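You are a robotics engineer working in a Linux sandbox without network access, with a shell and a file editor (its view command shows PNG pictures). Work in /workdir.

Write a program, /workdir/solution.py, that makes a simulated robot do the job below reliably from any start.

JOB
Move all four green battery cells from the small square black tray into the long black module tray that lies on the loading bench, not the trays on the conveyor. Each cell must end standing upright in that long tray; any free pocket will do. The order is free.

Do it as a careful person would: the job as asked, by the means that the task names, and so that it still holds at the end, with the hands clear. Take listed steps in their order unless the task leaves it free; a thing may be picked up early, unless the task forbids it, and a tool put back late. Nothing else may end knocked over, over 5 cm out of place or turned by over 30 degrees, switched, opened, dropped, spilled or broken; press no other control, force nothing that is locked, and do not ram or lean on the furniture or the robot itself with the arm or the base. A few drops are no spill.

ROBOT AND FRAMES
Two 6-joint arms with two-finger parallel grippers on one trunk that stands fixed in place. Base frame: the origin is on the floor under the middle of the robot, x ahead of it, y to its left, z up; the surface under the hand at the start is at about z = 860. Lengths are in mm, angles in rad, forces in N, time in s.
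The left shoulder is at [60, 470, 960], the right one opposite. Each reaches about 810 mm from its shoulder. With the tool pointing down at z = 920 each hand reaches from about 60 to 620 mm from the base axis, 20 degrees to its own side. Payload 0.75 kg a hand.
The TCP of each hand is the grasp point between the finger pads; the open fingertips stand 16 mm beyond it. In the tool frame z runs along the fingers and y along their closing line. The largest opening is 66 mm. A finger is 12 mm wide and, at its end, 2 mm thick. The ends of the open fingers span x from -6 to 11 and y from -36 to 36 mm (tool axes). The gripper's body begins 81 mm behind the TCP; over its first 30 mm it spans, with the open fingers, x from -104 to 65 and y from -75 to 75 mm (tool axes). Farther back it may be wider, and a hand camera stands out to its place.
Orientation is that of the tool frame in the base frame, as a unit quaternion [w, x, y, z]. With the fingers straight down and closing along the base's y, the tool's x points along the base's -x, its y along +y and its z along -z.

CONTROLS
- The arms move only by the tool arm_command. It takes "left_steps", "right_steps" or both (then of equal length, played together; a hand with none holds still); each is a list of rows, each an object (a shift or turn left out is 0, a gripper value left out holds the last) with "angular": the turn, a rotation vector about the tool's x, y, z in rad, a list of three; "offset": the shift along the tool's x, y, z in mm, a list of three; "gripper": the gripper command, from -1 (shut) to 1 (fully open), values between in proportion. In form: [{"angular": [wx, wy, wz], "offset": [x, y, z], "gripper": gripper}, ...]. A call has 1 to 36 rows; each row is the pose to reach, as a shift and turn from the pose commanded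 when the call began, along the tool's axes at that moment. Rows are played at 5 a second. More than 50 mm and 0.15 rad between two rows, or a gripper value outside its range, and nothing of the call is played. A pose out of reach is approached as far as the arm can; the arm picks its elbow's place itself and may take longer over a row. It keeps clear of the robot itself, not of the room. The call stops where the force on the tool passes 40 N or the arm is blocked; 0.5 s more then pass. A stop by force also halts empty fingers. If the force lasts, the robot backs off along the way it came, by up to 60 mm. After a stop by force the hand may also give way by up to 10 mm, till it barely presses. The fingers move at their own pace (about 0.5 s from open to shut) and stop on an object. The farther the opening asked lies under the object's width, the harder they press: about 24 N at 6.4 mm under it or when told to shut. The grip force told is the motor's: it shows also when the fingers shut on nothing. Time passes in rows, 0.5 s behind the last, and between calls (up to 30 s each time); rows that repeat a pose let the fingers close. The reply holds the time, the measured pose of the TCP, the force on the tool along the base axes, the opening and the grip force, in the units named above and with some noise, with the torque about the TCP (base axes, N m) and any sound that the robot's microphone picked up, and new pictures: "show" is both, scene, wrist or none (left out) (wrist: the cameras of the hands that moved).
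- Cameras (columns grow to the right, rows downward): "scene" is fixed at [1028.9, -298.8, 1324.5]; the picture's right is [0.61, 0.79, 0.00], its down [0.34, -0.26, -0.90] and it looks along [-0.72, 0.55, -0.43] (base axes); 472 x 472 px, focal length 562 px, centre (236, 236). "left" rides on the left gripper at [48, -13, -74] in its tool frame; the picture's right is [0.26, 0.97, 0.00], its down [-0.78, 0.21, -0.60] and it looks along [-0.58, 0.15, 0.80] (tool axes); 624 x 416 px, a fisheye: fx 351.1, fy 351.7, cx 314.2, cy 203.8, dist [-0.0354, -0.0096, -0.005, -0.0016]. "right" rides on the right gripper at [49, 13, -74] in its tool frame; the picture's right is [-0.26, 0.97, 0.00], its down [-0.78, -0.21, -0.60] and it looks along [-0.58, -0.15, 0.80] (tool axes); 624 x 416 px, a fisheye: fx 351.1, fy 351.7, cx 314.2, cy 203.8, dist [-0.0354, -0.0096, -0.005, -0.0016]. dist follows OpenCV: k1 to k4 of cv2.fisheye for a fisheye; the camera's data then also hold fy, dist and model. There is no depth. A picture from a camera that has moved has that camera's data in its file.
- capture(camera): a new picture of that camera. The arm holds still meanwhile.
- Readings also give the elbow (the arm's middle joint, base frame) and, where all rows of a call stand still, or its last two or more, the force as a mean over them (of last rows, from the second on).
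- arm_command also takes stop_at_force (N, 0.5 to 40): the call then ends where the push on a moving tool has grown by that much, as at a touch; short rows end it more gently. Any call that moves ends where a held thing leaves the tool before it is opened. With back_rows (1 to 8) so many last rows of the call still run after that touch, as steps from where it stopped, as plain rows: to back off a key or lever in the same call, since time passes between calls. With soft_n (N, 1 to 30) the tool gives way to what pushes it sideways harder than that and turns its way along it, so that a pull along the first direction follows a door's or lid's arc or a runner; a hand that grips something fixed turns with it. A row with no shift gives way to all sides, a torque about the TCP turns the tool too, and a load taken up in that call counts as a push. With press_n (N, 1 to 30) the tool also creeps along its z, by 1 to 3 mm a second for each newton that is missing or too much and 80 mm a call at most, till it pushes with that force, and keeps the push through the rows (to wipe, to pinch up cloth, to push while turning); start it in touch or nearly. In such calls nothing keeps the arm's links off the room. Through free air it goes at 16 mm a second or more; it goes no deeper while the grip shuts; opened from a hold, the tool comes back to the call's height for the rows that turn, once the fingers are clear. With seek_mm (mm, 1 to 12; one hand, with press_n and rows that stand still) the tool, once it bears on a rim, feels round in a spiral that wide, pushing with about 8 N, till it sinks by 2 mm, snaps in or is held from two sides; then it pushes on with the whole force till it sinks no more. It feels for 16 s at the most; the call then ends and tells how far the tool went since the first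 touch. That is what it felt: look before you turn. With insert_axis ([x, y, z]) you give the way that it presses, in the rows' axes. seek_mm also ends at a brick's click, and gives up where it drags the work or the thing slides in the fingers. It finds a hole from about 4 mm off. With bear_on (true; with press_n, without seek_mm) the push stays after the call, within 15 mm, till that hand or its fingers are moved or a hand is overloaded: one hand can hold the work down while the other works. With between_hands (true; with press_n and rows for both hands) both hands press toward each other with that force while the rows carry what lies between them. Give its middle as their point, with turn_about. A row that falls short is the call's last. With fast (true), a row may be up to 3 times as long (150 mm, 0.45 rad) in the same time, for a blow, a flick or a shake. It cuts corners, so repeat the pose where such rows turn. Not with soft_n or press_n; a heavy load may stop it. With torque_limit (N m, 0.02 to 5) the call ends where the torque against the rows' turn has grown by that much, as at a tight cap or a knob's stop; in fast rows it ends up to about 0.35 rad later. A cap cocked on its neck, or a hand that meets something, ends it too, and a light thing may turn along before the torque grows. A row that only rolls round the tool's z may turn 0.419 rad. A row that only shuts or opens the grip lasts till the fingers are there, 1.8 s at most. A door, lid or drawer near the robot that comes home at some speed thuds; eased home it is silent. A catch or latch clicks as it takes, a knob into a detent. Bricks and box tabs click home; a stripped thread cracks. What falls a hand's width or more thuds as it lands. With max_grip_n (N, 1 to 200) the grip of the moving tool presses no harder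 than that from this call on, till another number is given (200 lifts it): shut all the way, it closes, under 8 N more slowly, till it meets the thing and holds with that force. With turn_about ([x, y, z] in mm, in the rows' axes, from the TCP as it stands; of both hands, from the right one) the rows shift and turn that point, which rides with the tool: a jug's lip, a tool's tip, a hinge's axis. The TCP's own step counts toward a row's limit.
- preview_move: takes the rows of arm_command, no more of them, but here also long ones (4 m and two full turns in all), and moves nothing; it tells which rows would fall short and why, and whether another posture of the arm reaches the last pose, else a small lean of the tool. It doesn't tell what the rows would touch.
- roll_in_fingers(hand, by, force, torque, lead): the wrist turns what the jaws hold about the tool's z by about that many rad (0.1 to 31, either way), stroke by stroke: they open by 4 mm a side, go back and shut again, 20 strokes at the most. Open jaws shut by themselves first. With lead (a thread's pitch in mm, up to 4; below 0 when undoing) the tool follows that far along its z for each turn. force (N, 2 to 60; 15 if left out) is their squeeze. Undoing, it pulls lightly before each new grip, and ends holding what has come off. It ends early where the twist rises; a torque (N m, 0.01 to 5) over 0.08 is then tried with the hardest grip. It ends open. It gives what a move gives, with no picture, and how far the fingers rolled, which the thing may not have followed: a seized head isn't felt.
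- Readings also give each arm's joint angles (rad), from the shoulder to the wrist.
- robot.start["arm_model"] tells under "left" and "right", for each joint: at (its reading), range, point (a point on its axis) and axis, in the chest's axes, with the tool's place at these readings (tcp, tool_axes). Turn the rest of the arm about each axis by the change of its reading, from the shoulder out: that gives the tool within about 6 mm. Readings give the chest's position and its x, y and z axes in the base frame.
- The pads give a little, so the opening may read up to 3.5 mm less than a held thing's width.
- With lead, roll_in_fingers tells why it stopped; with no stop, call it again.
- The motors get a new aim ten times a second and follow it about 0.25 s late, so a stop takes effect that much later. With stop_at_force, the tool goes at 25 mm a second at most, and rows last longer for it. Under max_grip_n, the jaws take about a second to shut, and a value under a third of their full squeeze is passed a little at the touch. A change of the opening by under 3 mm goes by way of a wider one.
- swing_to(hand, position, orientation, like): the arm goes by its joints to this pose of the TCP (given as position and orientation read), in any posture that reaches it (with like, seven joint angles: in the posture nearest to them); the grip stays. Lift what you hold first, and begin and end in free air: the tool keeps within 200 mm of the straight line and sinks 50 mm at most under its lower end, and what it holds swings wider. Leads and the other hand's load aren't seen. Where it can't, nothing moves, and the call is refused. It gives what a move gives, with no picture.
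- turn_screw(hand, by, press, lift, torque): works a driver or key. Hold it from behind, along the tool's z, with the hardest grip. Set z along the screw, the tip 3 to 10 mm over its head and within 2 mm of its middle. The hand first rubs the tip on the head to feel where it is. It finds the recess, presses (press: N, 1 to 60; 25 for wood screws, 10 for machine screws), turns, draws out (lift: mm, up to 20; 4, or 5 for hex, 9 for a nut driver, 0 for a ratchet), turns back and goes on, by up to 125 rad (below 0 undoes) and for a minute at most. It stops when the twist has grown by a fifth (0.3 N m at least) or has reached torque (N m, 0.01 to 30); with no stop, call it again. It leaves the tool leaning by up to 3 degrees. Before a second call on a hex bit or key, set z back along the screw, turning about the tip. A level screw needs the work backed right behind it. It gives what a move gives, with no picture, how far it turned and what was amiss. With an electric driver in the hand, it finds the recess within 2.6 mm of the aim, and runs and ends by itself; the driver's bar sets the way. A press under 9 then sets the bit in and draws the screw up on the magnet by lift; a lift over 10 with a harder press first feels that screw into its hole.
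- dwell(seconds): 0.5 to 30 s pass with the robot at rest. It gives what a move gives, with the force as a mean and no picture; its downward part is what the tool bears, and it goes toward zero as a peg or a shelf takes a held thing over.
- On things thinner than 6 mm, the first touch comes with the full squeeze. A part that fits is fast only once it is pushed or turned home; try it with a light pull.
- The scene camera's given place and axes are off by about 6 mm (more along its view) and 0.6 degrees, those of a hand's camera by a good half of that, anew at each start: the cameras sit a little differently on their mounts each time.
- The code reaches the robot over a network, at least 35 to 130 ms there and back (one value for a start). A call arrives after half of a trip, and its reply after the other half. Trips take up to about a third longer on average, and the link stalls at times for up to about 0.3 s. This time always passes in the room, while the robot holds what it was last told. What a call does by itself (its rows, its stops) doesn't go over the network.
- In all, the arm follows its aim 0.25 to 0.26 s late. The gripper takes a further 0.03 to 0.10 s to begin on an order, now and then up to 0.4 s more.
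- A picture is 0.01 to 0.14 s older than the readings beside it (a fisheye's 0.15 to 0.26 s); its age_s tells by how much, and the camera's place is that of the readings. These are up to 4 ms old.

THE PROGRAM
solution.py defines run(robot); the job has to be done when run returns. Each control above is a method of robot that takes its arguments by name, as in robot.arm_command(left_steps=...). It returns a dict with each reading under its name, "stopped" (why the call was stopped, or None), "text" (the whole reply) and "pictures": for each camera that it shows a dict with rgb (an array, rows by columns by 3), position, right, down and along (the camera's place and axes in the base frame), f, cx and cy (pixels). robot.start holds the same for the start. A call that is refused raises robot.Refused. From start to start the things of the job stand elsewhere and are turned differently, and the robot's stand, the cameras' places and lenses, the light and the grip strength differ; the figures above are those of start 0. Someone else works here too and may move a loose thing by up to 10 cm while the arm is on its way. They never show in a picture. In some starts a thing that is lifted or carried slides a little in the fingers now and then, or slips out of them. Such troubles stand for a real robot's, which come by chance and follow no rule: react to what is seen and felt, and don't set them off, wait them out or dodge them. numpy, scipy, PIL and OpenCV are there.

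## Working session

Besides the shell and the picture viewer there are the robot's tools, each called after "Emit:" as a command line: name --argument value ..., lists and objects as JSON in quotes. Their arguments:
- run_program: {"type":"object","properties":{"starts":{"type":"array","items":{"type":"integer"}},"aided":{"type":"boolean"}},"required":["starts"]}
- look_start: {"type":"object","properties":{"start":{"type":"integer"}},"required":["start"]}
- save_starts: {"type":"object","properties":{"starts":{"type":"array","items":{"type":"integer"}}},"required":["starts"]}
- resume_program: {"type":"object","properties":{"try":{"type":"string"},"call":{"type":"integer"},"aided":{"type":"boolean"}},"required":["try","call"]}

Start 0 reads:
time_s: 0.0
left_position: [326.5, 262.2, 1107.3]
left_orientation: [-0.003, 0.001, 1.0, 0.003]
left_wrist_force: [0.2, 0.4, 0.4]
left_moment: [0.05, 0.06, 0.02]
left_grip_width: 66.0
left_grasp_force: 0.0
left_joint angles: [0.663, -0.054, 0.0, 1.478, 0.0, 1.73, 0.661]
left_elbow: [94.0, 443.1, 1263.1]
right_position: [284.4, -56.1, 1065.2]
right_orientation: [-0.003, -0.002, 1.0, -0.003]
right_wrist_force: [0.1, 0.8, 0.3]
right_moment: [-0.09, -0.02, -0.01]
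right_grip_width: 66.0
right_grasp_force: 0.0
right_joint angles: [1.073, 0.424, 0.0, 0.958, 0.002, 1.766, 1.07]
right_elbow: [144.9, -313.9, 1209.0]
chest position: [-0.0, 0.0, 959.8]
chest axes: [[1.0, -0.0004, 0.0], [0.0004, 1.0, 0.0], [0.0, 0.0, 1.0]]
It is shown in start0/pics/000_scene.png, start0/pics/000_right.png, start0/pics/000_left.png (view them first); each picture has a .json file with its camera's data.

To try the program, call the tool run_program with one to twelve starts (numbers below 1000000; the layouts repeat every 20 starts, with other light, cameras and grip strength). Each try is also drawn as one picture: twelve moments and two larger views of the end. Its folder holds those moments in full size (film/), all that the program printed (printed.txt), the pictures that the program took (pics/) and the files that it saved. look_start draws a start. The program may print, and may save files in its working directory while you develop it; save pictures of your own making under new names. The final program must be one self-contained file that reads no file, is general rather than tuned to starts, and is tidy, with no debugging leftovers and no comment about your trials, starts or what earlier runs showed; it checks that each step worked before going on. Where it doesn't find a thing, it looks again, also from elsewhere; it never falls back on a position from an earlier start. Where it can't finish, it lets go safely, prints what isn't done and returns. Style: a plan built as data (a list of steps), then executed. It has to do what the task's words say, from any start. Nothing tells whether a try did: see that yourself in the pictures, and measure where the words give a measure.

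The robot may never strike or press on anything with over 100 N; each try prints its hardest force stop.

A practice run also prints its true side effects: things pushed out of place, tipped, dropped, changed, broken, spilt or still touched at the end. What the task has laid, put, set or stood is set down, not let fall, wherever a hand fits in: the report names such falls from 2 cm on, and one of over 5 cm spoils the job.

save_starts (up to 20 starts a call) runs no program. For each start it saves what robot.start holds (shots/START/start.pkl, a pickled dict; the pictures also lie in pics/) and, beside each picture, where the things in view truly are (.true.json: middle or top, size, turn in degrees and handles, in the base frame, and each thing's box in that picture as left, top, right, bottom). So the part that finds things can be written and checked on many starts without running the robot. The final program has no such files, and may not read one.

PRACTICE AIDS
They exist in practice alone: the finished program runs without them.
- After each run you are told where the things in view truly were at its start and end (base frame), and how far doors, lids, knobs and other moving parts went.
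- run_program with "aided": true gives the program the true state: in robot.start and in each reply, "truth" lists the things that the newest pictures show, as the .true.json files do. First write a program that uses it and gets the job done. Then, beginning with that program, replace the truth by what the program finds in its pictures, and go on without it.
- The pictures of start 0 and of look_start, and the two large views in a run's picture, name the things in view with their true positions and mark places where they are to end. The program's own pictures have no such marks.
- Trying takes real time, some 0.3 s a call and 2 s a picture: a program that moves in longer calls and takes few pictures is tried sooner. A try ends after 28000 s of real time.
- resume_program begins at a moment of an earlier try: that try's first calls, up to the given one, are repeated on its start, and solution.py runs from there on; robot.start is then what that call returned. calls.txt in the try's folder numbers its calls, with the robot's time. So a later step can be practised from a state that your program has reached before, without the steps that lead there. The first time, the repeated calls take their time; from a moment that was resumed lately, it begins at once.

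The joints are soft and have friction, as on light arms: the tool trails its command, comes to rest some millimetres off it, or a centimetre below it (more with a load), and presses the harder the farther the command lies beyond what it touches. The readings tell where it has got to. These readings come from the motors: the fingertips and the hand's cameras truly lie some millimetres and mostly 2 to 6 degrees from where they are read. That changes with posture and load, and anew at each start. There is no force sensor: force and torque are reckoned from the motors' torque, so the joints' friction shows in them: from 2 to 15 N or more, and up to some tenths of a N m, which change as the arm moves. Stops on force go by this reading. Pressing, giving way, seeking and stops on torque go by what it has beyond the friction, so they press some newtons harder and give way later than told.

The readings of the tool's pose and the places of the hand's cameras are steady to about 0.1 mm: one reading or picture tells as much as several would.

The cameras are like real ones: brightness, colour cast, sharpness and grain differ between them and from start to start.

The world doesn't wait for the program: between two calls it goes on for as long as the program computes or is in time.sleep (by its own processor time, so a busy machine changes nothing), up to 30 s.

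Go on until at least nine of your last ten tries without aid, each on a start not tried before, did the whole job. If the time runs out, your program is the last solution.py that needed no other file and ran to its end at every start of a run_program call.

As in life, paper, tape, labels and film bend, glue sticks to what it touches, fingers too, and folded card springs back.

```bash
cd /workdir; ls -laR . | head -50; cat start0/pics/*.json; nproc; python3 -c "import cv2, scipy, numpy; print(cv2.__version__, scipy.__version__, numpy.__version__)"; pip list 2>/dev/null
```

```text
.:
total 16
drwxr-xr-x  4 agent agent 4096 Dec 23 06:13 .
drwxr-xr-x 22 root  root  4096 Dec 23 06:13 ..
drwxr-xr-x  2 agent agent 4096 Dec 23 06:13 pics
drwxr-xr-x  3 agent agent 4096 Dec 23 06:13 start0

./pics:
total 8
drwxr-xr-x 2 agent agent 4096 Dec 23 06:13 .
drwxr-xr-x 4 agent agent 4096 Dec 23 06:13 ..

./start0:
total 12
drwxr-xr-x 3 agent agent 4096 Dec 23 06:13 .
drwxr-xr-x 4 agent agent 4096 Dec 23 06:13 ..
drwxr-xr-x 2 agent agent 4096 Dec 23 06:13 pics

./start0/pics:
total 1060
drwxr-xr-x 2 agent agent   4096 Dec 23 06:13 .
drwxr-xr-x 3 agent agent   4096 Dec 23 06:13 ..
-rw-r--r-- 1 agent agent    272 Jan  1  1970 000_left.json
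-rw-r--r-- 1 agent agent 357138 Jan  1  1970 000_left.png
-rw-r--r-- 1 agent agent    275 Jan  1  1970 000_right.json
-rw-r--r-- 1 agent agent 325617 Jan  1  1970 000_right.png
-rw-r--r-- 1 agent agent    196 Jan  1  1970 000_scene.json
-rw-r--r-- 1 agent agent 376567 Jan  1  1970 000_scene.png
{"position": [278.3, 249.3, 1182.0], "right": [-0.2549, 0.967, 0.0063], "down": [0.7797, 0.2017, 0.5928], "along": [0.5718, 0.156, -0.8054], "f": 351.1, "cx": 314.2, "cy": 203.8, "fy": 351.7, "dist": [-0.0354, -0.0096, -0.005, -0.0016], "model": "fisheye", "age_s": 0.232}{"position": [236.5, -43.1, 1138.7], "right": [0.2534, 0.9674, -0.0086], "down": [0.779, -0.1988, 0.5946], "along": [0.5735, -0.1574, -0.8039], "f": 351.1, "cx": 314.2, "cy": 203.8, "fy": 351.7, "dist": [-0.0354, -0.0096, -0.005, -0.0016], "model": "fisheye", "age_s": 0.205}{"position": [1028.9, -298.8, 1324.5], "right": [0.6096, 0.7927, 0.0], "down": [0.3373, -0.2594, -0.9049], "along": [-0.7174, 0.5516, -0.4255], "f": 561.7, "cx": 236.0, "cy": 236.0, "age_s": 0.09}2
4.12.0 1.16.1 2.3.5
```

View /workdir/start0/pics/000_scene.png

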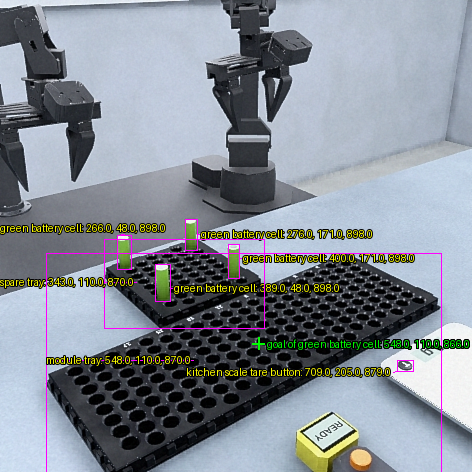

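View /workdir/start0/pics/000_right.png

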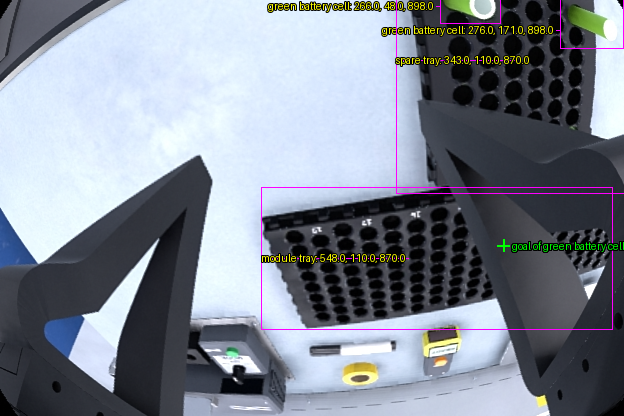

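View /workdir/start0/pics/000_left.png

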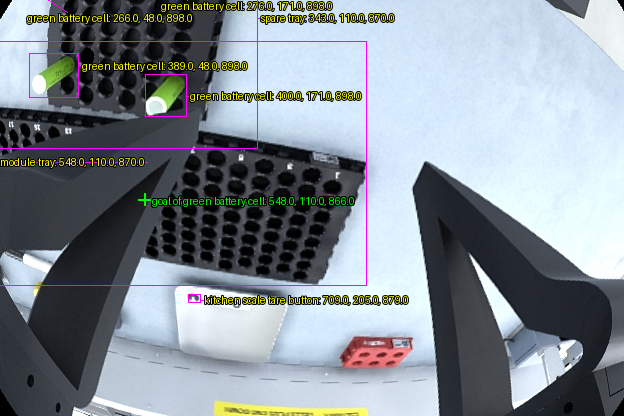

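Emit:
save_starts --starts '[0,1,2,3,4,5,6,7,8,9,10,11,12,13,14,15,16,17,18,19]'

```text
shots/0: start.pkl, pics/000_scene.true.json, pics/000_right.true.json, pics/000_left.true.json
shots/1: start.pkl, pics/000_scene.true.json, pics/000_right.true.json, pics/000_left.true.json
shots/2: start.pkl, pics/000_scene.true.json, pics/000_right.true.json, pics/000_left.true.json
shots/3: start.pkl, pics/000_scene.true.json, pics/000_right.true.json, pics/000_left.true.json
shots/4: start.pkl, pics/000_scene.true.json, pics/000_right.true.json, pics/000_left.true.json
shots/5: start.pkl, pics/000_scene.true.json, pics/000_right.true.json, pics/000_left.true.json
shots/6: start.pkl, pics/000_scene.true.json, pics/000_right.true.json, pics/000_left.true.json
shots/7: start.pkl, pics/000_scene.true.json, pics/000_right.true.json, pics/000_left.true.json
shots/8: start.pkl, pics/000_scene.true.json, pics/000_right.true.json, pics/000_left.true.json
shots/9: start.pkl, pics/000_scene.true.json, pics/000_right.true.json, pics/000_left.true.json
shots/10: start.pkl, pics/000_scene.true.json, pics/000_right.true.json, pics/000_left.true.json
shots/11: start.pkl, pics/000_scene.true.json, pics/000_right.true.json, pics/000_left.true.json
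shots/12: start.pkl, pics/000_scene.true.json, pics/000_right.true.json, pics/000_left.true.json
shots/13: start.pkl, pics/000_scene.true.json, pics/000_right.true.json, pics/000_left.true.json
shots/14: start.pkl, pics/000_scene.true.json, pics/000_right.true.json, pics/000_left.true.json
shots/15: start.pkl, pics/000_scene.true.json, pics/000_right.true.json, pics/000_left.true.json
shots/16: start.pkl, pics/000_scene.true.json, pics/000_right.true.json, pics/000_left.true.json
shots/17: start.pkl, pics/000_scene.true.json, pics/000_right.true.json, pics/000_left.true.json
shots/18: start.pkl, pics/000_scene.true.json, pics/000_right.true.json, pics/000_left.true.json
shots/19: start.pkl, pics/000_scene.true.json, pics/000_right.true.json, pics/000_left.true.json
```

```bash
cd /workdir; ls -R shots/0; cat shots/0/pics/000_scene.true.json; echo; python3 -c "
import pickle, pprint
d=pickle.load(open('shots/0/start.pkl','rb'))
for k,v in d.items():
    if k=='pictures':
        for c,p in v.items(): print(c,{a:(b if a!='rgb' else b.shape) for a,b in p.items()})
    else: print(k, ':', v)
"
python3 -c "
import cv2, numpy as np
ims=[cv2.imread(f'shots/{i}/pics/000_scene.png') for i in range(20)]
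print([i.shape for i in ims])
for j in range(2):
  s=ims[j*10:j*10+10]+[np.zeros_like(ims[0])]*2
  cv2.imwrite(f'pics/m{j}.png',np.vstack([np.hstack(s[r*4:r*4+4]) for r in range(3)]))
"
```

```text
shots/0:
pics
start.pkl

shots/0/pics:
000_left.json
000_left.png
000_left.true.json
000_right.json
000_right.png
000_right.true.json
000_scene.json
000_scene.png
000_scene.true.json
{"time_s": 0.0, "things": [{"name": "green battery cell", "centre": [400.0, 171.0, 898.0], "size": [18.0, 18.0, 65.0], "yaw": 180.0, "tilt": 0, "foot_top_z": [866.0, 931.0], "box": [228, 244, 239, 278]}, {"name": "module tray", "top": [548.0, 110.0, 866.0], "size": [180.0, 500.0], "yaw": 180.0}, {"name": "green battery cell", "centre": [276.0, 171.0, 898.0], "size": [18.0, 18.0, 65.0], "yaw": 180.0, "tilt": 0, "foot_top_z": [866.0, 931.0], "box": [185, 219, 197, 250]}, {"name": "green battery cell", "centre": [389.0, 48.0, 898.0], "size": [18.0, 18.0, 65.0], "yaw": -180.0, "tilt": 0, "foot_top_z": [866.0, 931.0], "box": [155, 264, 170, 301]}, {"name": "green battery cell", "centre": [266.0, 48.0, 898.0], "size": [18.0, 18.0, 65.0], "yaw": 180.0, "tilt": 0, "foot_top_z": [866.0, 931.0], "box": [117, 235, 131, 269]}, {"name": "spare tray", "centre": [343.0, 110.0, 870.0], "size": [192.0, 188.0, 20.0], "yaw": 180.0, "tilt": 0, "foot_top_z": [860.0, 880.0], "box": [104, 239, 264, 328]}, {"name": "module tray", "centre": [548.0, 110.0, 870.0], "size": [192.0, 534.0, 20.0], "yaw": 180.0, "tilt": 0, "foot_top_z": [860.0, 880.0], "box": [46, 253, 441, 472]}, {"name": "kitchen scale tare button", "centre": [709.0, 205.0, 879.0], "handles": [[709.0, 205.0, 881.0]], "moves": "slides", "axis": [0.0, 0.0, -1.0], "now": -0.0, "shut_open": [0.0, 2.0], "box": [397, 360, 413, 371]}]}
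stopped : None
text : time_s: 0.0
left_position: [326.5, 262.2, 1107.3]
left_orientation: [-0.003, 0.001, 1.0, 0.003]
left_wrist_force: [0.2, 0.4, 0.4]
left_moment: [0.05, 0.06, 0.02]
left_grip_width: 66.0
left_grasp_force: 0.0
left_joint angles: [0.663, -0.054, 0.0, 1.478, 0.0, 1.73, 0.661]
left_elbow: [94.0, 443.1, 1263.1]
right_position: [284.4, -56.1, 1065.2]
right_orientation: [-0.003, -0.002, 1.0, -0.003]
right_wrist_force: [0.1, 0.8, 0.3]
right_moment: [-0.09, -0.02, -0.01]
right_grip_width: 66.0
right_grasp_force: 0.0
right_joint angles: [1.073, 0.424, 0.0, 0.958, 0.002, 1.766, 1.07]
right_elbow: [144.9, -313.9, 1209.0]
chest position: [-0.0, 0.0, 959.8]
chest axes: [[1.0, -0.0004, 0.0], [0.0004, 1.0, 0.0], [0.0, 0.0, 1.0]]
time_s : 0.0
left_position : [326.5, 262.2, 1107.3]
left_orientation : [-0.003, 0.001, 1.0, 0.003]
left_wrist_force : [0.2, 0.4, 0.4]
left_moment : [0.05, 0.06, 0.02]
left_grip_width : 66.0
left_grasp_force : 0.0
left_joint angles : [0.663, -0.054, 0.0, 1.478, 0.0, 1.73, 0.661]
left_elbow : [94.0, 443.1, 1263.1]
right_position : [284.4, -56.1, 1065.2]
right_orientation : [-0.003, -0.002, 1.0, -0.003]
right_wrist_force : [0.1, 0.8, 0.3]
right_moment : [-0.09, -0.02, -0.01]
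right_grip_width : 66.0
right_grasp_force : 0.0
right_joint angles : [1.073, 0.424, 0.0, 0.958, 0.002, 1.766, 1.07]
right_elbow : [144.9, -313.9, 1209.0]
chest position : [-0.0, 0.0, 959.8]
chest axes : [[1.0, -0.0004, 0.0], [0.0004, 1.0, 0.0], [0.0, 0.0, 1.0]]
scene {'position': array([1028.9, -298.8, 1324.5]), 'right': array([0.6096, 0.7927, 0.    ]), 'down': array([ 0.3373, -0.2594, -0.9049]), 'along': array([-0.7174,  0.5516, -0.4255]), 'f': 561.7, 'cx': 236.0, 'cy': 236.0, 'age_s': 0.09, 'rgb': (472, 472, 3)}
right {'position': array([ 236.5,  -43.1, 1138.7]), 'right': array([ 0.2534,  0.9674, -0.0086]), 'down': array([ 0.779 , -0.1988,  0.5946]), 'along': array([ 0.5735, -0.1574, -0.8039]), 'f': 351.1, 'cx': 314.2, 'cy': 203.8, 'fy': 351.7, 'dist': array([-0.0354, -0.0096, -0.005 , -0.0016]), 'model': 'fisheye', 'age_s': 0.205, 'rgb': (416, 624, 3)}
left {'position': array([ 278.3,  249.3, 1182. ]), 'right': array([-0.2549,  0.967 ,  0.0063]), 'down': array([0.7797, 0.2017, 0.5928]), 'along': array([ 0.5718,  0.156 , -0.8054]), 'f': 351.1, 'cx': 314.2, 'cy': 203.8, 'fy': 351.7, 'dist': array([-0.0354, -0.0096, -0.005 , -0.0016]), 'model': 'fisheye', 'age_s': 0.232, 'rgb': (416, 624, 3)}
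arm_model : {'left': {'at': [0.6627, -0.0548, 0.0, 1.4776, -0.0007, 1.72875, 0.66096], 'range': [[-3.05433, 3.05433], [-1.81514, 1.22173], [0.0, 0.0], [0.03491, 3.10669], [-3.05433, 3.05433], [-1.8326, 2.19911], [-3.05433, 3.05433]], 'point': [[60.0, 470.0, -48.0], [60.0, 470.0, 0.0], [60.0, 470.0, 0.0], [93.9, 443.5, 302.8], [249.9, 321.8, 332.3], [327.9, 261.0, 347.1], [327.1, 261.7, 242.3]], 'axis': [[0.0, 0.0, -1.0], [0.6152, 0.7884, 0.0], [0.0, 0.0, 0.0], [0.6152, 0.7884, 0.0], [-0.7798, 0.6085, -0.1475], [0.6151, 0.7884, 0.0006], [0.0075, -0.0066, 1.0]], 'slides': [False, False, False, False, False, False, False], 'tcp': [326.4, 262.3, 147.3], 'tool_axes': [[-1.0, 0.0008, 0.0067], [0.0008, 1.0, 0.0066], [-0.0067, 0.0066, -1.0]]}, 'right': {'at': [1.07303, 0.42464, 0.0, 0.95853, 0.00209, 1.76645, 1.06954], 'range': [[-3.05433, 3.05433], [-1.81514, 1.22173], [0.0, 0.0], [0.03491, 3.10669], [-3.05433, 3.05433], [-1.8326, 2.19911], [-3.05433, 3.05433]], 'point': [[60.0, -470.0, -48.1], [60.0, -470.0, 0.0], [60.0, -470.0, 0.0], [144.9, -313.7, 248.8], [238.7, -141.1, 286.1], [285.6, -54.7, 304.8], [285.0, -55.4, 200.0]], 'axis': [[0.0, 0.0, 1.0], [-0.8787, 0.4774, 0.0], [0.0, 0.0, 0.0], [-0.8787, 0.4774, 0.0], [0.469, 0.8633, 0.1865], [-0.8789, 0.477, 0.0021], [-0.0057, -0.006, -1.0]], 'slides': [False, False, False, False, False, False, False], 'tcp': [284.6, -55.9, 105.0], 'tool_axes': [[-1.0, -0.0032, 0.0049], [-0.0032, 1.0, -0.006], [-0.0049, -0.006, -1.0]]}}
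[(472, 472, 3), (472, 472, 3), (472, 472, 3), (472, 472, 3), (472, 472, 3), (472, 472, 3), (472, 472, 3), (472, 472, 3), (472, 472, 3), (472, 472, 3), (472, 472, 3), (472, 472, 3), (472, 472, 3), (472, 472, 3), (472, 472, 3), (472, 472, 3), (472, 472, 3), (472, 472, 3), (472, 472, 3), (472, 472, 3)]
```

View /workdir/pics/m0.png

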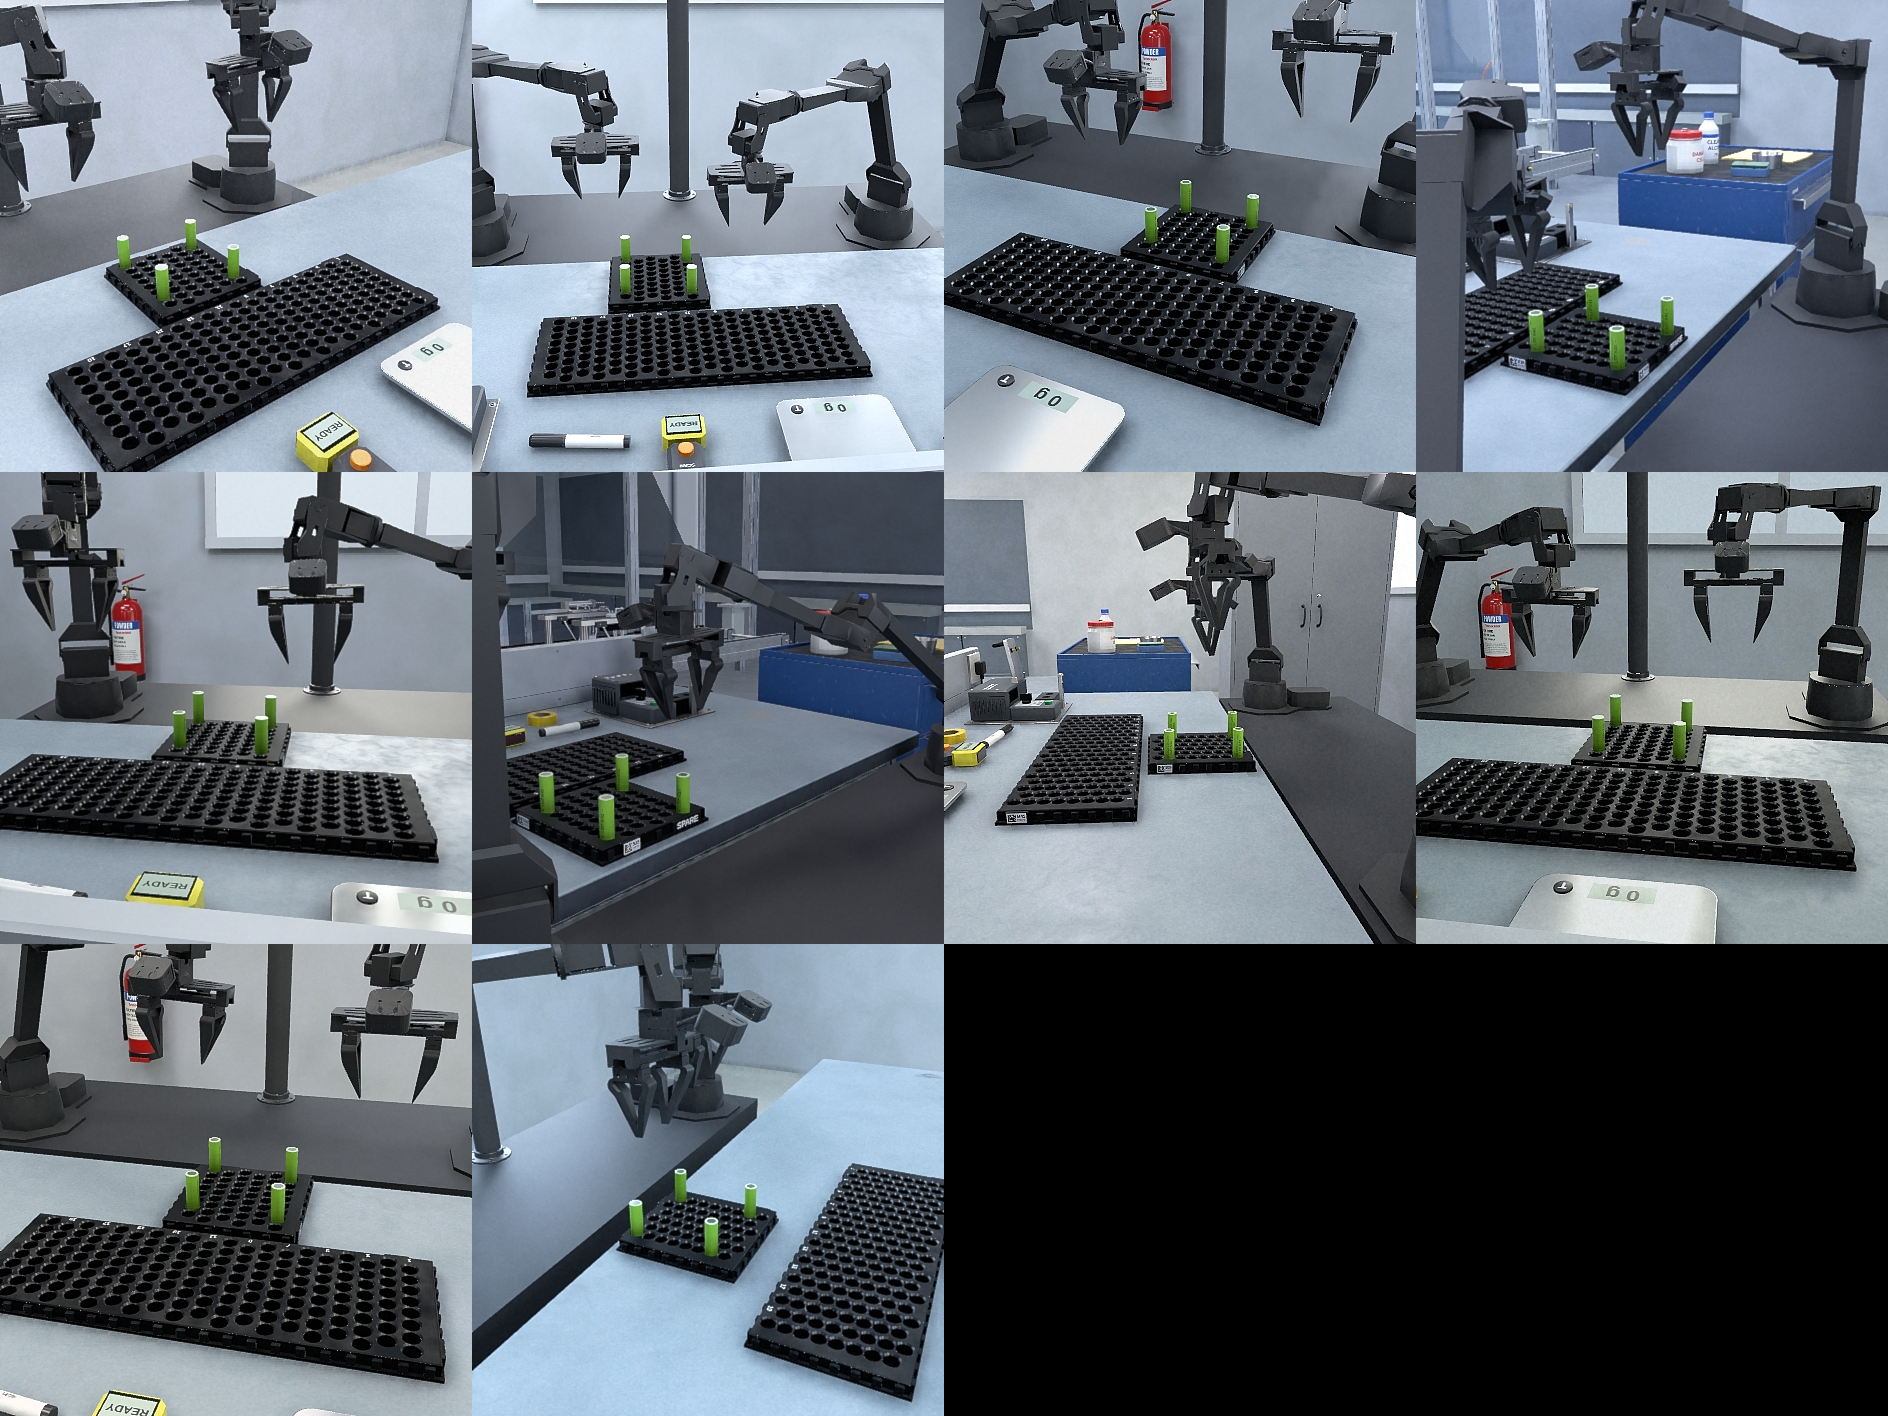

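View /workdir/pics/m1.png

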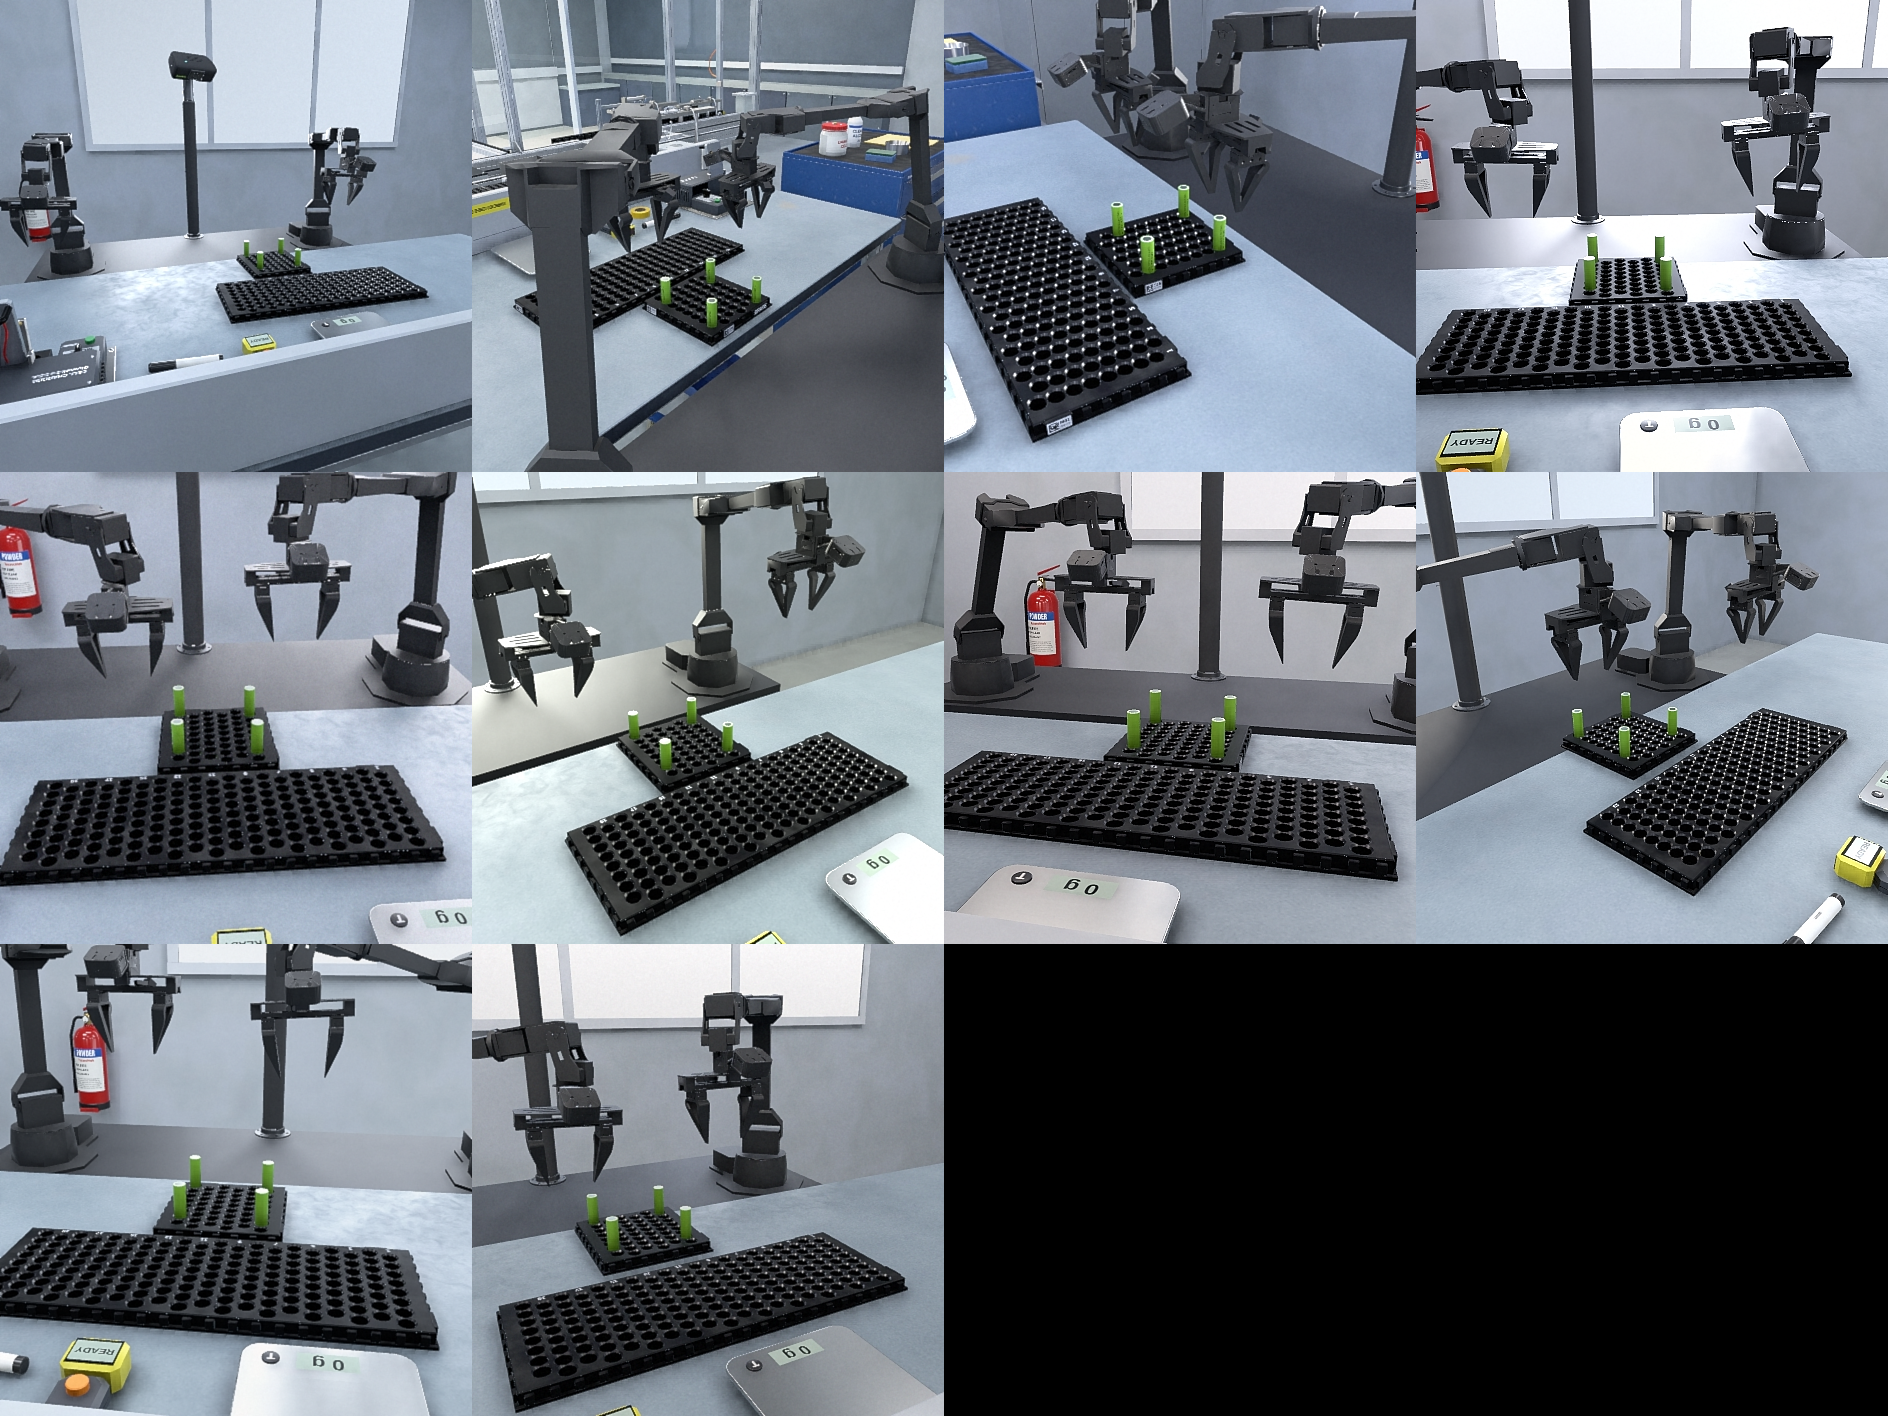

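```bash
cd /workdir; python3 -c "
import json,pickle,numpy as np
for i in range(20):
    d=pickle.load(open(f'shots/{i}/start.pkl','rb'))
    th={}
    for c in ['scene','left','right']:
        for t in json.load(open(f'shots/{i}/pics/000_{c}.true.json'))['things']:
            th[(t['name'],tuple(t.get('centre',t.get('top'))))]=t
    print(i,'L',d['left_position'],'R',d['right_position'],'chest',d['chest position'], d['scene']['position'], d['scene']['f'],d['left']['f'],d['left']['cx'],d['left']['cy'],d['left']['dist'], d['left']['rgb'].shape)
    for k,t in sorted(th.items()):
        if 'tray' in k[0] and 'centre' in t: print('    ',k,t['size'],t['yaw'])
    print('    ',[k[1] for k in sorted(th) if 'cell' in k[0]], set(k[0] for k in th if 'cell' not in k[0] and 'tray' not in k[0]))
"
python3 -c "
import cv2, numpy as np
ims=[cv2.imread(f'shots/{i}/pics/000_{c}.png') for i in [1,2,3,5,9,10] for c in ['left','right']]
cv2.imwrite(f'pics/m2.png',np.vstack([np.hstack(ims[r*3:r*3+3]) for r in range(4)]))
"
```

```text
Traceback (most recent call last):
  File "<string>", line 9, in <module>
    print(i,'L',d['left_position'],'R',d['right_position'],'chest',d['chest position'], d['scene']['position'], d['scene']['f'],d['left']['f'],d['left']['cx'],d['left']['cy'],d['left']['dist'], d['left']['rgb'].shape)
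                                                                                        ~^^^^^^^^^
KeyError: 'scene'
```

View /workdir/pics/m2.png

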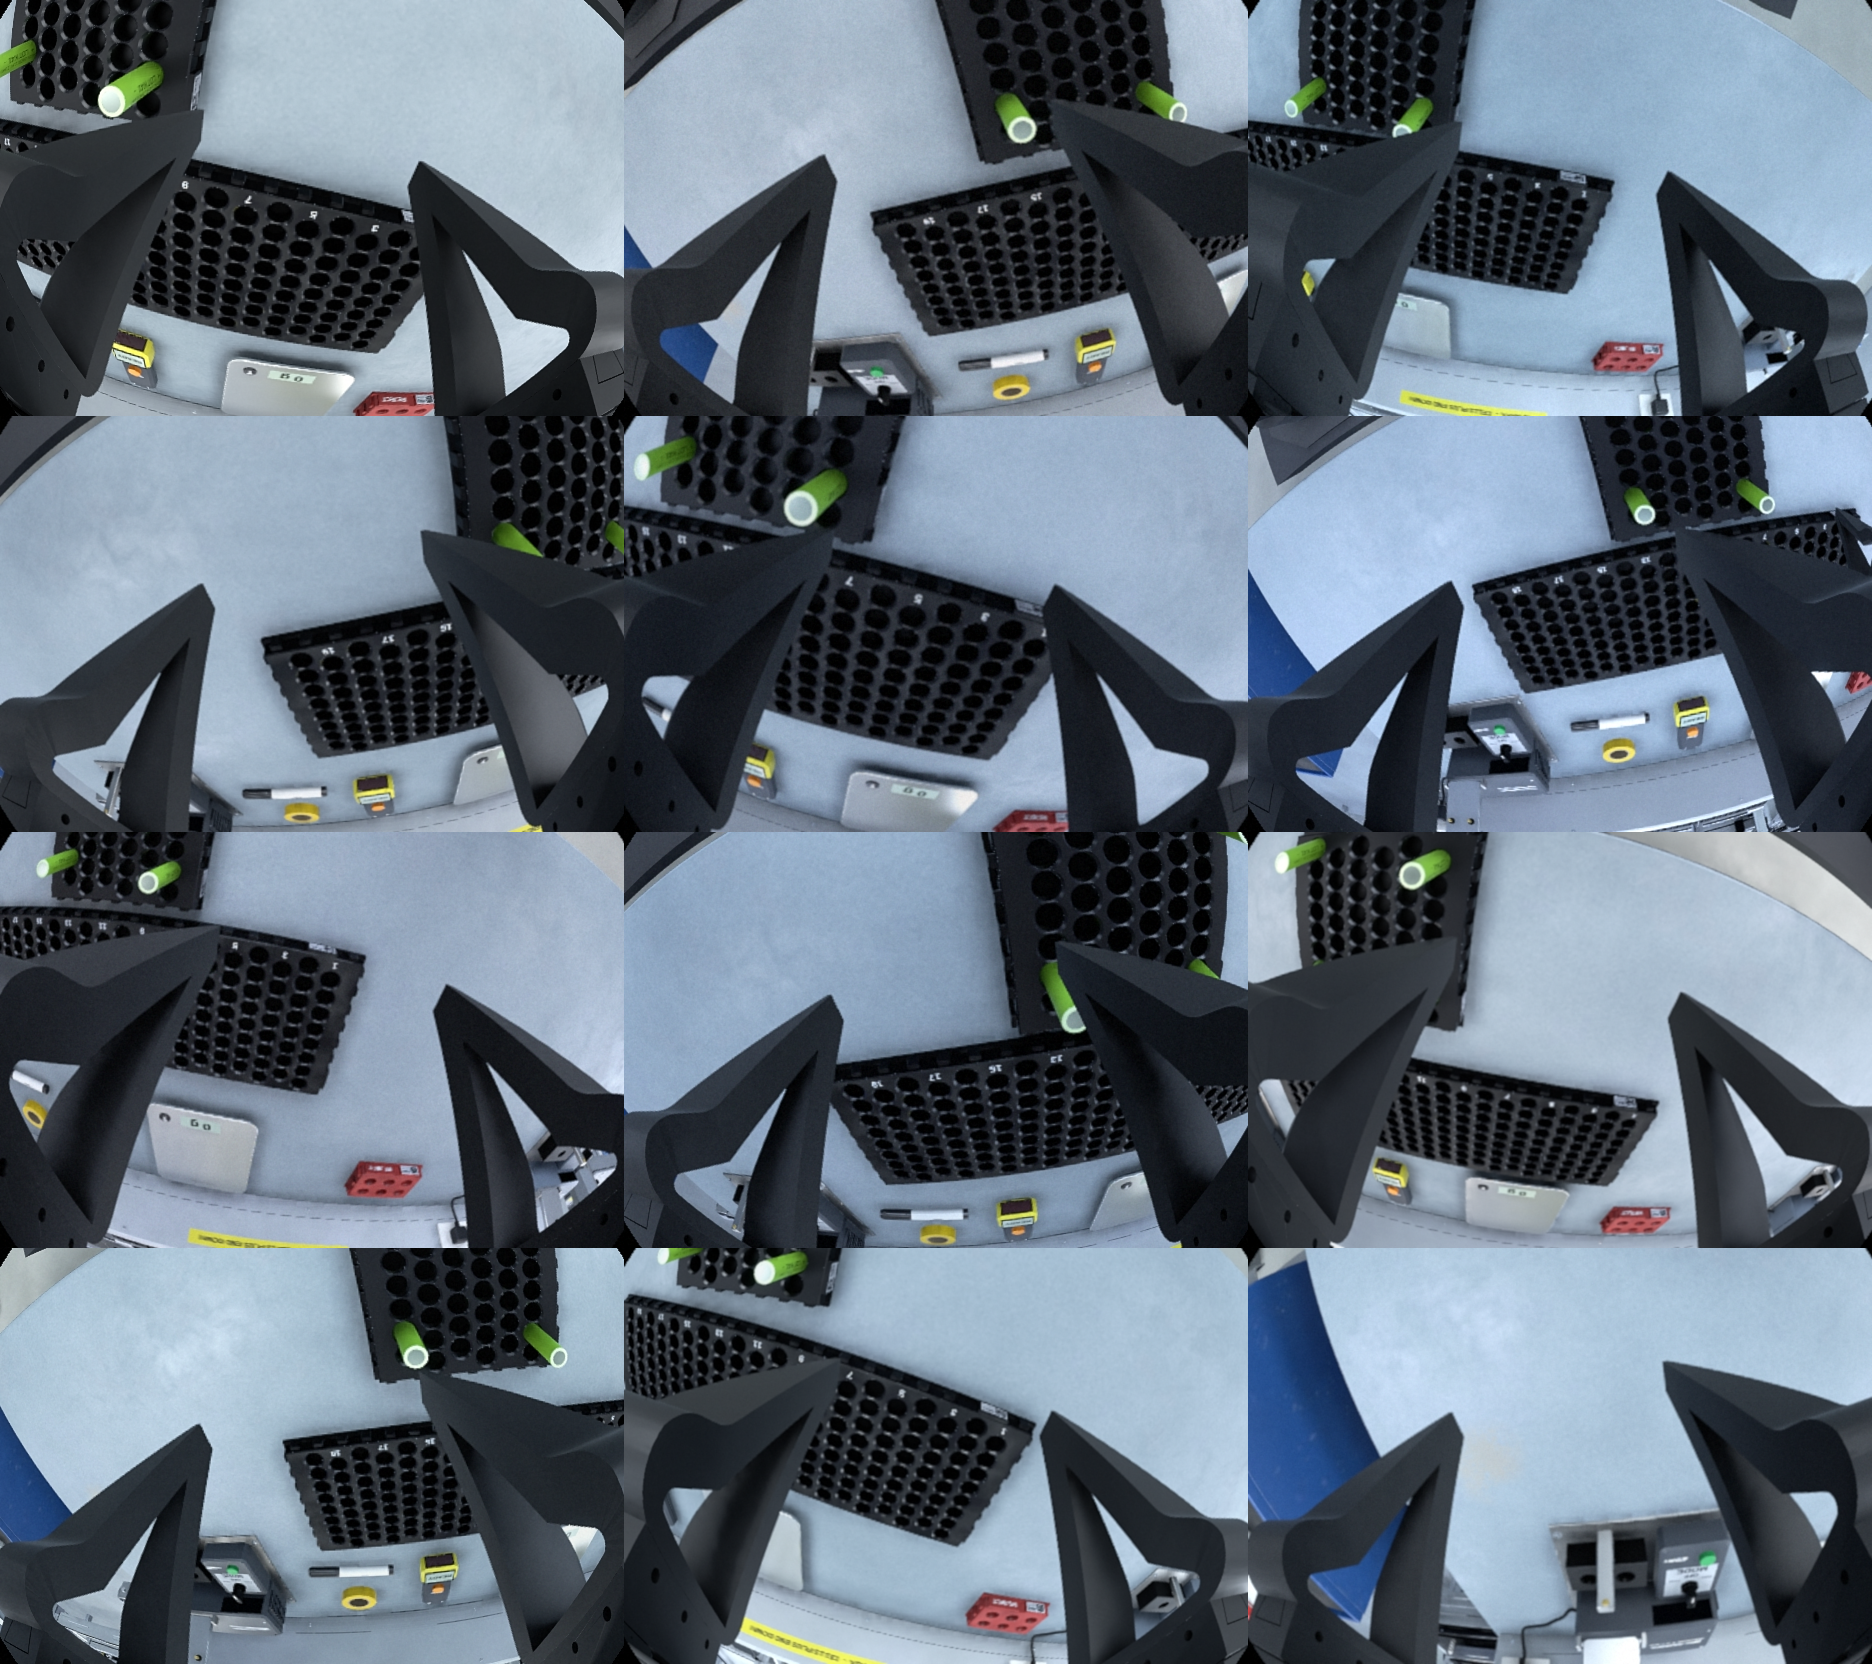

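```bash
cd /workdir; python3 -c "
import json,pickle,numpy as np
for i in range(20):
    d=pickle.load(open(f'shots/{i}/start.pkl','rb')); P=d['pictures']
    th={}
    for c in ['scene','left','right']:
        for t in json.load(open(f'shots/{i}/pics/000_{c}.true.json'))['things']:
            th[(t['name'],tuple(t.get('centre',t.get('top'))))]=t
    print(i,'L',d['left_position'],'R',d['right_position'],'chest',d['chest position'], P['scene']['position'], P['scene']['f'],P['left']['f'],P['left']['cx'],P['left']['cy'])
    print('    ',[(k[1],t['yaw']) for k,t in sorted(th.items()) if 'tray' in k[0] and 'centre' in t],[k[1][:2] for k in sorted(th) if 'cell' in k[0]])
print(d.keys())
"

```

```text
0 L [326.5, 262.2, 1107.3] R [284.4, -56.1, 1065.2] chest [-0.0, 0.0, 959.8] [1028.9 -298.8 1324.5] 561.7 351.1 314.2 203.8
     [((548.0, 110.0, 870.0), 180.0), ((343.0, 110.0, 870.0), 180.0)] [(266.0, 48.0), (276.0, 171.0), (389.0, 48.0), (400.0, 171.0)]
1 L [343.1, 86.6, 1014.0] R [307.1, -176.3, 1061.2] chest [-0.1, 0.2, 960.1] [1420.7 -107.5 1504. ] 648.4 351.1 314.2 203.8
     [((529.0, -19.0, 870.0), 180.0), ((310.0, -78.0, 870.0), 180.0)] [(233.0, -140.0), (243.0, -17.0), (356.0, -140.0), (367.0, -17.0)]
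2 L [276.3, 368.8, 1091.9] R [289.5, 9.1, 1013.6] chest [0.2, 0.1, 960.1] [1053.4  526.4 1289. ] 585.0 351.1 314.2 203.8
     [((515.0, 199.0, 870.0), -180.0), ((310.0, 199.0, 870.0), 180.0)] [(233.0, 137.0), (243.0, 260.0), (356.0, 138.0), (367.0, 260.0)]
3 L [352.8, 36.4, 1012.7] R [284.8, -210.9, 1141.5] chest [0.1, 0.0, 960.0] [-139.3  618.  1242.5] 648.4 351.1 314.2 203.8
     [((515.0, -94.0, 870.0), -180.0), ((310.0, -94.0, 870.0), 180.0)] [(233.0, -156.0), (243.0, -33.0), (356.0, -155.0), (367.0, -33.0)]
4 L [289.8, -15.3, 1013.3] R [369.9, -345.7, 1064.6] chest [-0.0, 0.1, 960.0] [1139.6   10.7 1163.5] 572.4 351.1 314.2 203.8
     [((515.0, -137.0, 870.0), -180.0), ((310.0, -137.0, 870.0), 180.0)] [(233.0, -199.0), (243.0, -76.0), (356.0, -198.0), (367.0, -76.0)]
5 L [341.0, 335.9, 1121.6] R [288.6, 26.6, 1012.6] chest [-0.2, 0.0, 960.0] [-340.3  683.  1215.3] 648.4 351.1 314.2 203.8
     [((515.0, 146.0, 870.0), 180.0), ((310.0, 146.0, 870.0), 180.0)] [(233.0, 84.0), (243.0, 207.0), (356.0, 84.0), (367.0, 207.0)]
6 L [300.3, 188.6, 1131.4] R [280.5, -73.6, 1061.8] chest [-0.1, 0.1, 960.0] [ 388.2  881.4 1161.2] 468.0 351.1 314.2 203.8
     [((515.0, 30.0, 870.0), 180.0), ((310.0, 30.0, 870.0), 180.0)] [(233.0, -32.0), (243.0, 91.0), (356.0, -32.0), (367.0, 91.0)]
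7 L [339.4, 245.4, 1044.3] R [351.6, -41.7, 1013.0] chest [0.0, -0.2, 959.9] [1238.5  244.7 1178.7] 566.2 351.1 314.2 203.8
     [((615.0, 115.0, 870.0), 180.0), ((410.0, 115.0, 870.0), 180.0)] [(333.0, 53.0), (343.0, 176.0), (456.0, 53.0), (467.0, 176.0)]
8 L [346.3, 234.8, 1051.5] R [283.0, -61.9, 1071.9] chest [-0.2, 0.1, 960.2] [1143.6  215.9 1309.2] 620.3 351.1 314.2 203.8
     [((565.0, 46.0, 870.0), 180.0), ((360.0, 46.0, 870.0), 180.0)] [(283.0, -16.0), (293.0, 107.0), (406.0, -16.0), (417.0, 107.0)]
9 L [288.6, 31.1, 1069.9] R [343.3, -238.6, 1092.0] chest [0.0, 0.0, 959.9] [ 695.6 -825.  1333.5] 577.3 351.1 314.2 203.8
     [((611.0, -67.0, 870.0), 180.0), ((360.0, -131.0, 870.0), 180.0)] [(282.0, -193.0), (293.0, -70.0), (406.0, -193.0), (417.0, -70.0)]
10 L [364.9, 366.3, 1074.3] R [395.7, -469.1, 1036.6] chest [0.0, -0.0, 959.9] [1276.6 -281.6 1273.1] 342.7 351.1 314.2 203.8
     [((536.0, 195.0, 870.0), 176.0), ((310.0, 157.0, 870.0), 180.0)] [(233.0, 95.0), (243.0, 218.0), (356.0, 96.0), (367.0, 218.0)]
11 L [320.0, 152.4, 1060.0] R [323.9, -141.8, 1015.5] chest [0.0, -0.0, 959.8] [-237.1  607.8 1357.2] 460.0 351.1 314.2 203.8
     [((515.0, 11.0, 870.0), 180.0), ((310.0, 11.0, 870.0), 180.0)] [(233.0, -51.0), (243.0, 72.0), (356.0, -51.0), (367.0, 72.0)]
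12 L [321.8, 148.5, 1015.2] R [325.1, -140.3, 1015.3] chest [0.1, -0.1, 960.1] [ 721.2  715.2 1333.1] 584.8 351.1 314.2 203.8
     [((547.0, 10.0, 870.0), 180.0), ((342.0, 10.0, 870.0), 180.0)] [(265.0, -52.0), (275.0, 71.0), (388.0, -52.0), (399.0, 71.0)]
13 L [384.9, 310.4, 1054.4] R [345.2, -78.4, 1013.4] chest [-0.1, 0.0, 960.0] [1139.9   74.4 1216.8] 523.2 351.1 314.2 203.8
     [((515.0, 93.0, 870.0), -180.0), ((310.0, 93.0, 870.0), 180.0)] [(233.0, 31.0), (243.0, 154.0), (356.0, 32.0), (367.0, 154.0)]
14 L [316.7, 159.9, 1058.5] R [340.1, -97.6, 1014.2] chest [-0.0, 0.0, 960.0] [1100.4    3.4 1336.7] 544.7 351.1 314.2 203.8
     [((515.0, 34.0, 870.0), 180.0), ((310.0, 34.0, 870.0), 180.0)] [(233.0, -28.0), (243.0, 95.0), (356.0, -28.0), (367.0, 95.0)]
15 L [385.3, 442.3, 1110.8] R [289.9, 2.9, 1012.3] chest [-0.1, 0.1, 959.9] [1040.7 -196.4 1354.9] 492.5 351.1 314.2 203.8
     [((565.0, 198.0, 870.0), 180.0), ((360.0, 198.0, 870.0), 180.0)] [(283.0, 136.0), (293.0, 259.0), (406.0, 136.0), (417.0, 259.0)]
16 L [416.6, 239.1, 1015.1] R [345.4, -76.8, 1013.2] chest [-0.0, 0.1, 960.0] [1232.7  237.3 1162.6] 586.1 351.1 314.2 203.8
     [((615.0, 63.0, 870.0), -180.0), ((410.0, 63.0, 870.0), 180.0)] [(333.0, 1.0), (343.0, 124.0), (456.0, 2.0), (467.0, 124.0)]
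17 L [400.9, 292.4, 1058.8] R [288.0, -31.4, 1043.3] chest [0.0, 0.2, 960.0] [ 841.7 -527.3 1287.2] 472.4 351.1 314.2 203.8
     [((504.0, 86.0, 870.0), -179.0), ((278.0, 60.0, 870.0), 180.0)] [(201.0, -2.0), (211.0, 121.0), (324.0, -2.0), (335.0, 121.0)]
18 L [282.4, 67.6, 1085.4] R [297.6, -192.3, 1118.6] chest [-0.0, -0.0, 959.9] [1166.5   76.4 1242.6] 574.7 351.1 314.2 203.8
     [((557.0, -40.0, 870.0), 180.0), ((352.0, -40.0, 870.0), 180.0)] [(275.0, -102.0), (285.0, 21.0), (398.0, -102.0), (409.0, 21.0)]
19 L [359.9, 213.5, 1052.5] R [350.7, -48.1, 1013.3] chest [0.2, 0.1, 959.9] [1114.1 -205.6 1237.1] 517.7 351.1 314.2 203.8
     [((549.0, 85.0, 870.0), 180.0), ((310.0, 68.0, 870.0), 180.0)] [(233.0, 6.0), (243.0, 129.0), (356.0, 6.0), (367.0, 129.0)]
dict_keys(['stopped', 'text', 'time_s', 'left_position', 'left_orientation', 'left_wrist_force', 'left_moment', 'left_grip_width', 'left_grasp_force', 'left_joint angles', 'left_elbow', 'right_position', 'right_orientation', 'right_wrist_force', 'right_moment', 'right_grip_width', 'right_grasp_force', 'right_joint angles', 'right_elbow', 'chest position', 'chest axes', 'pictures', 'arm_model'])
```

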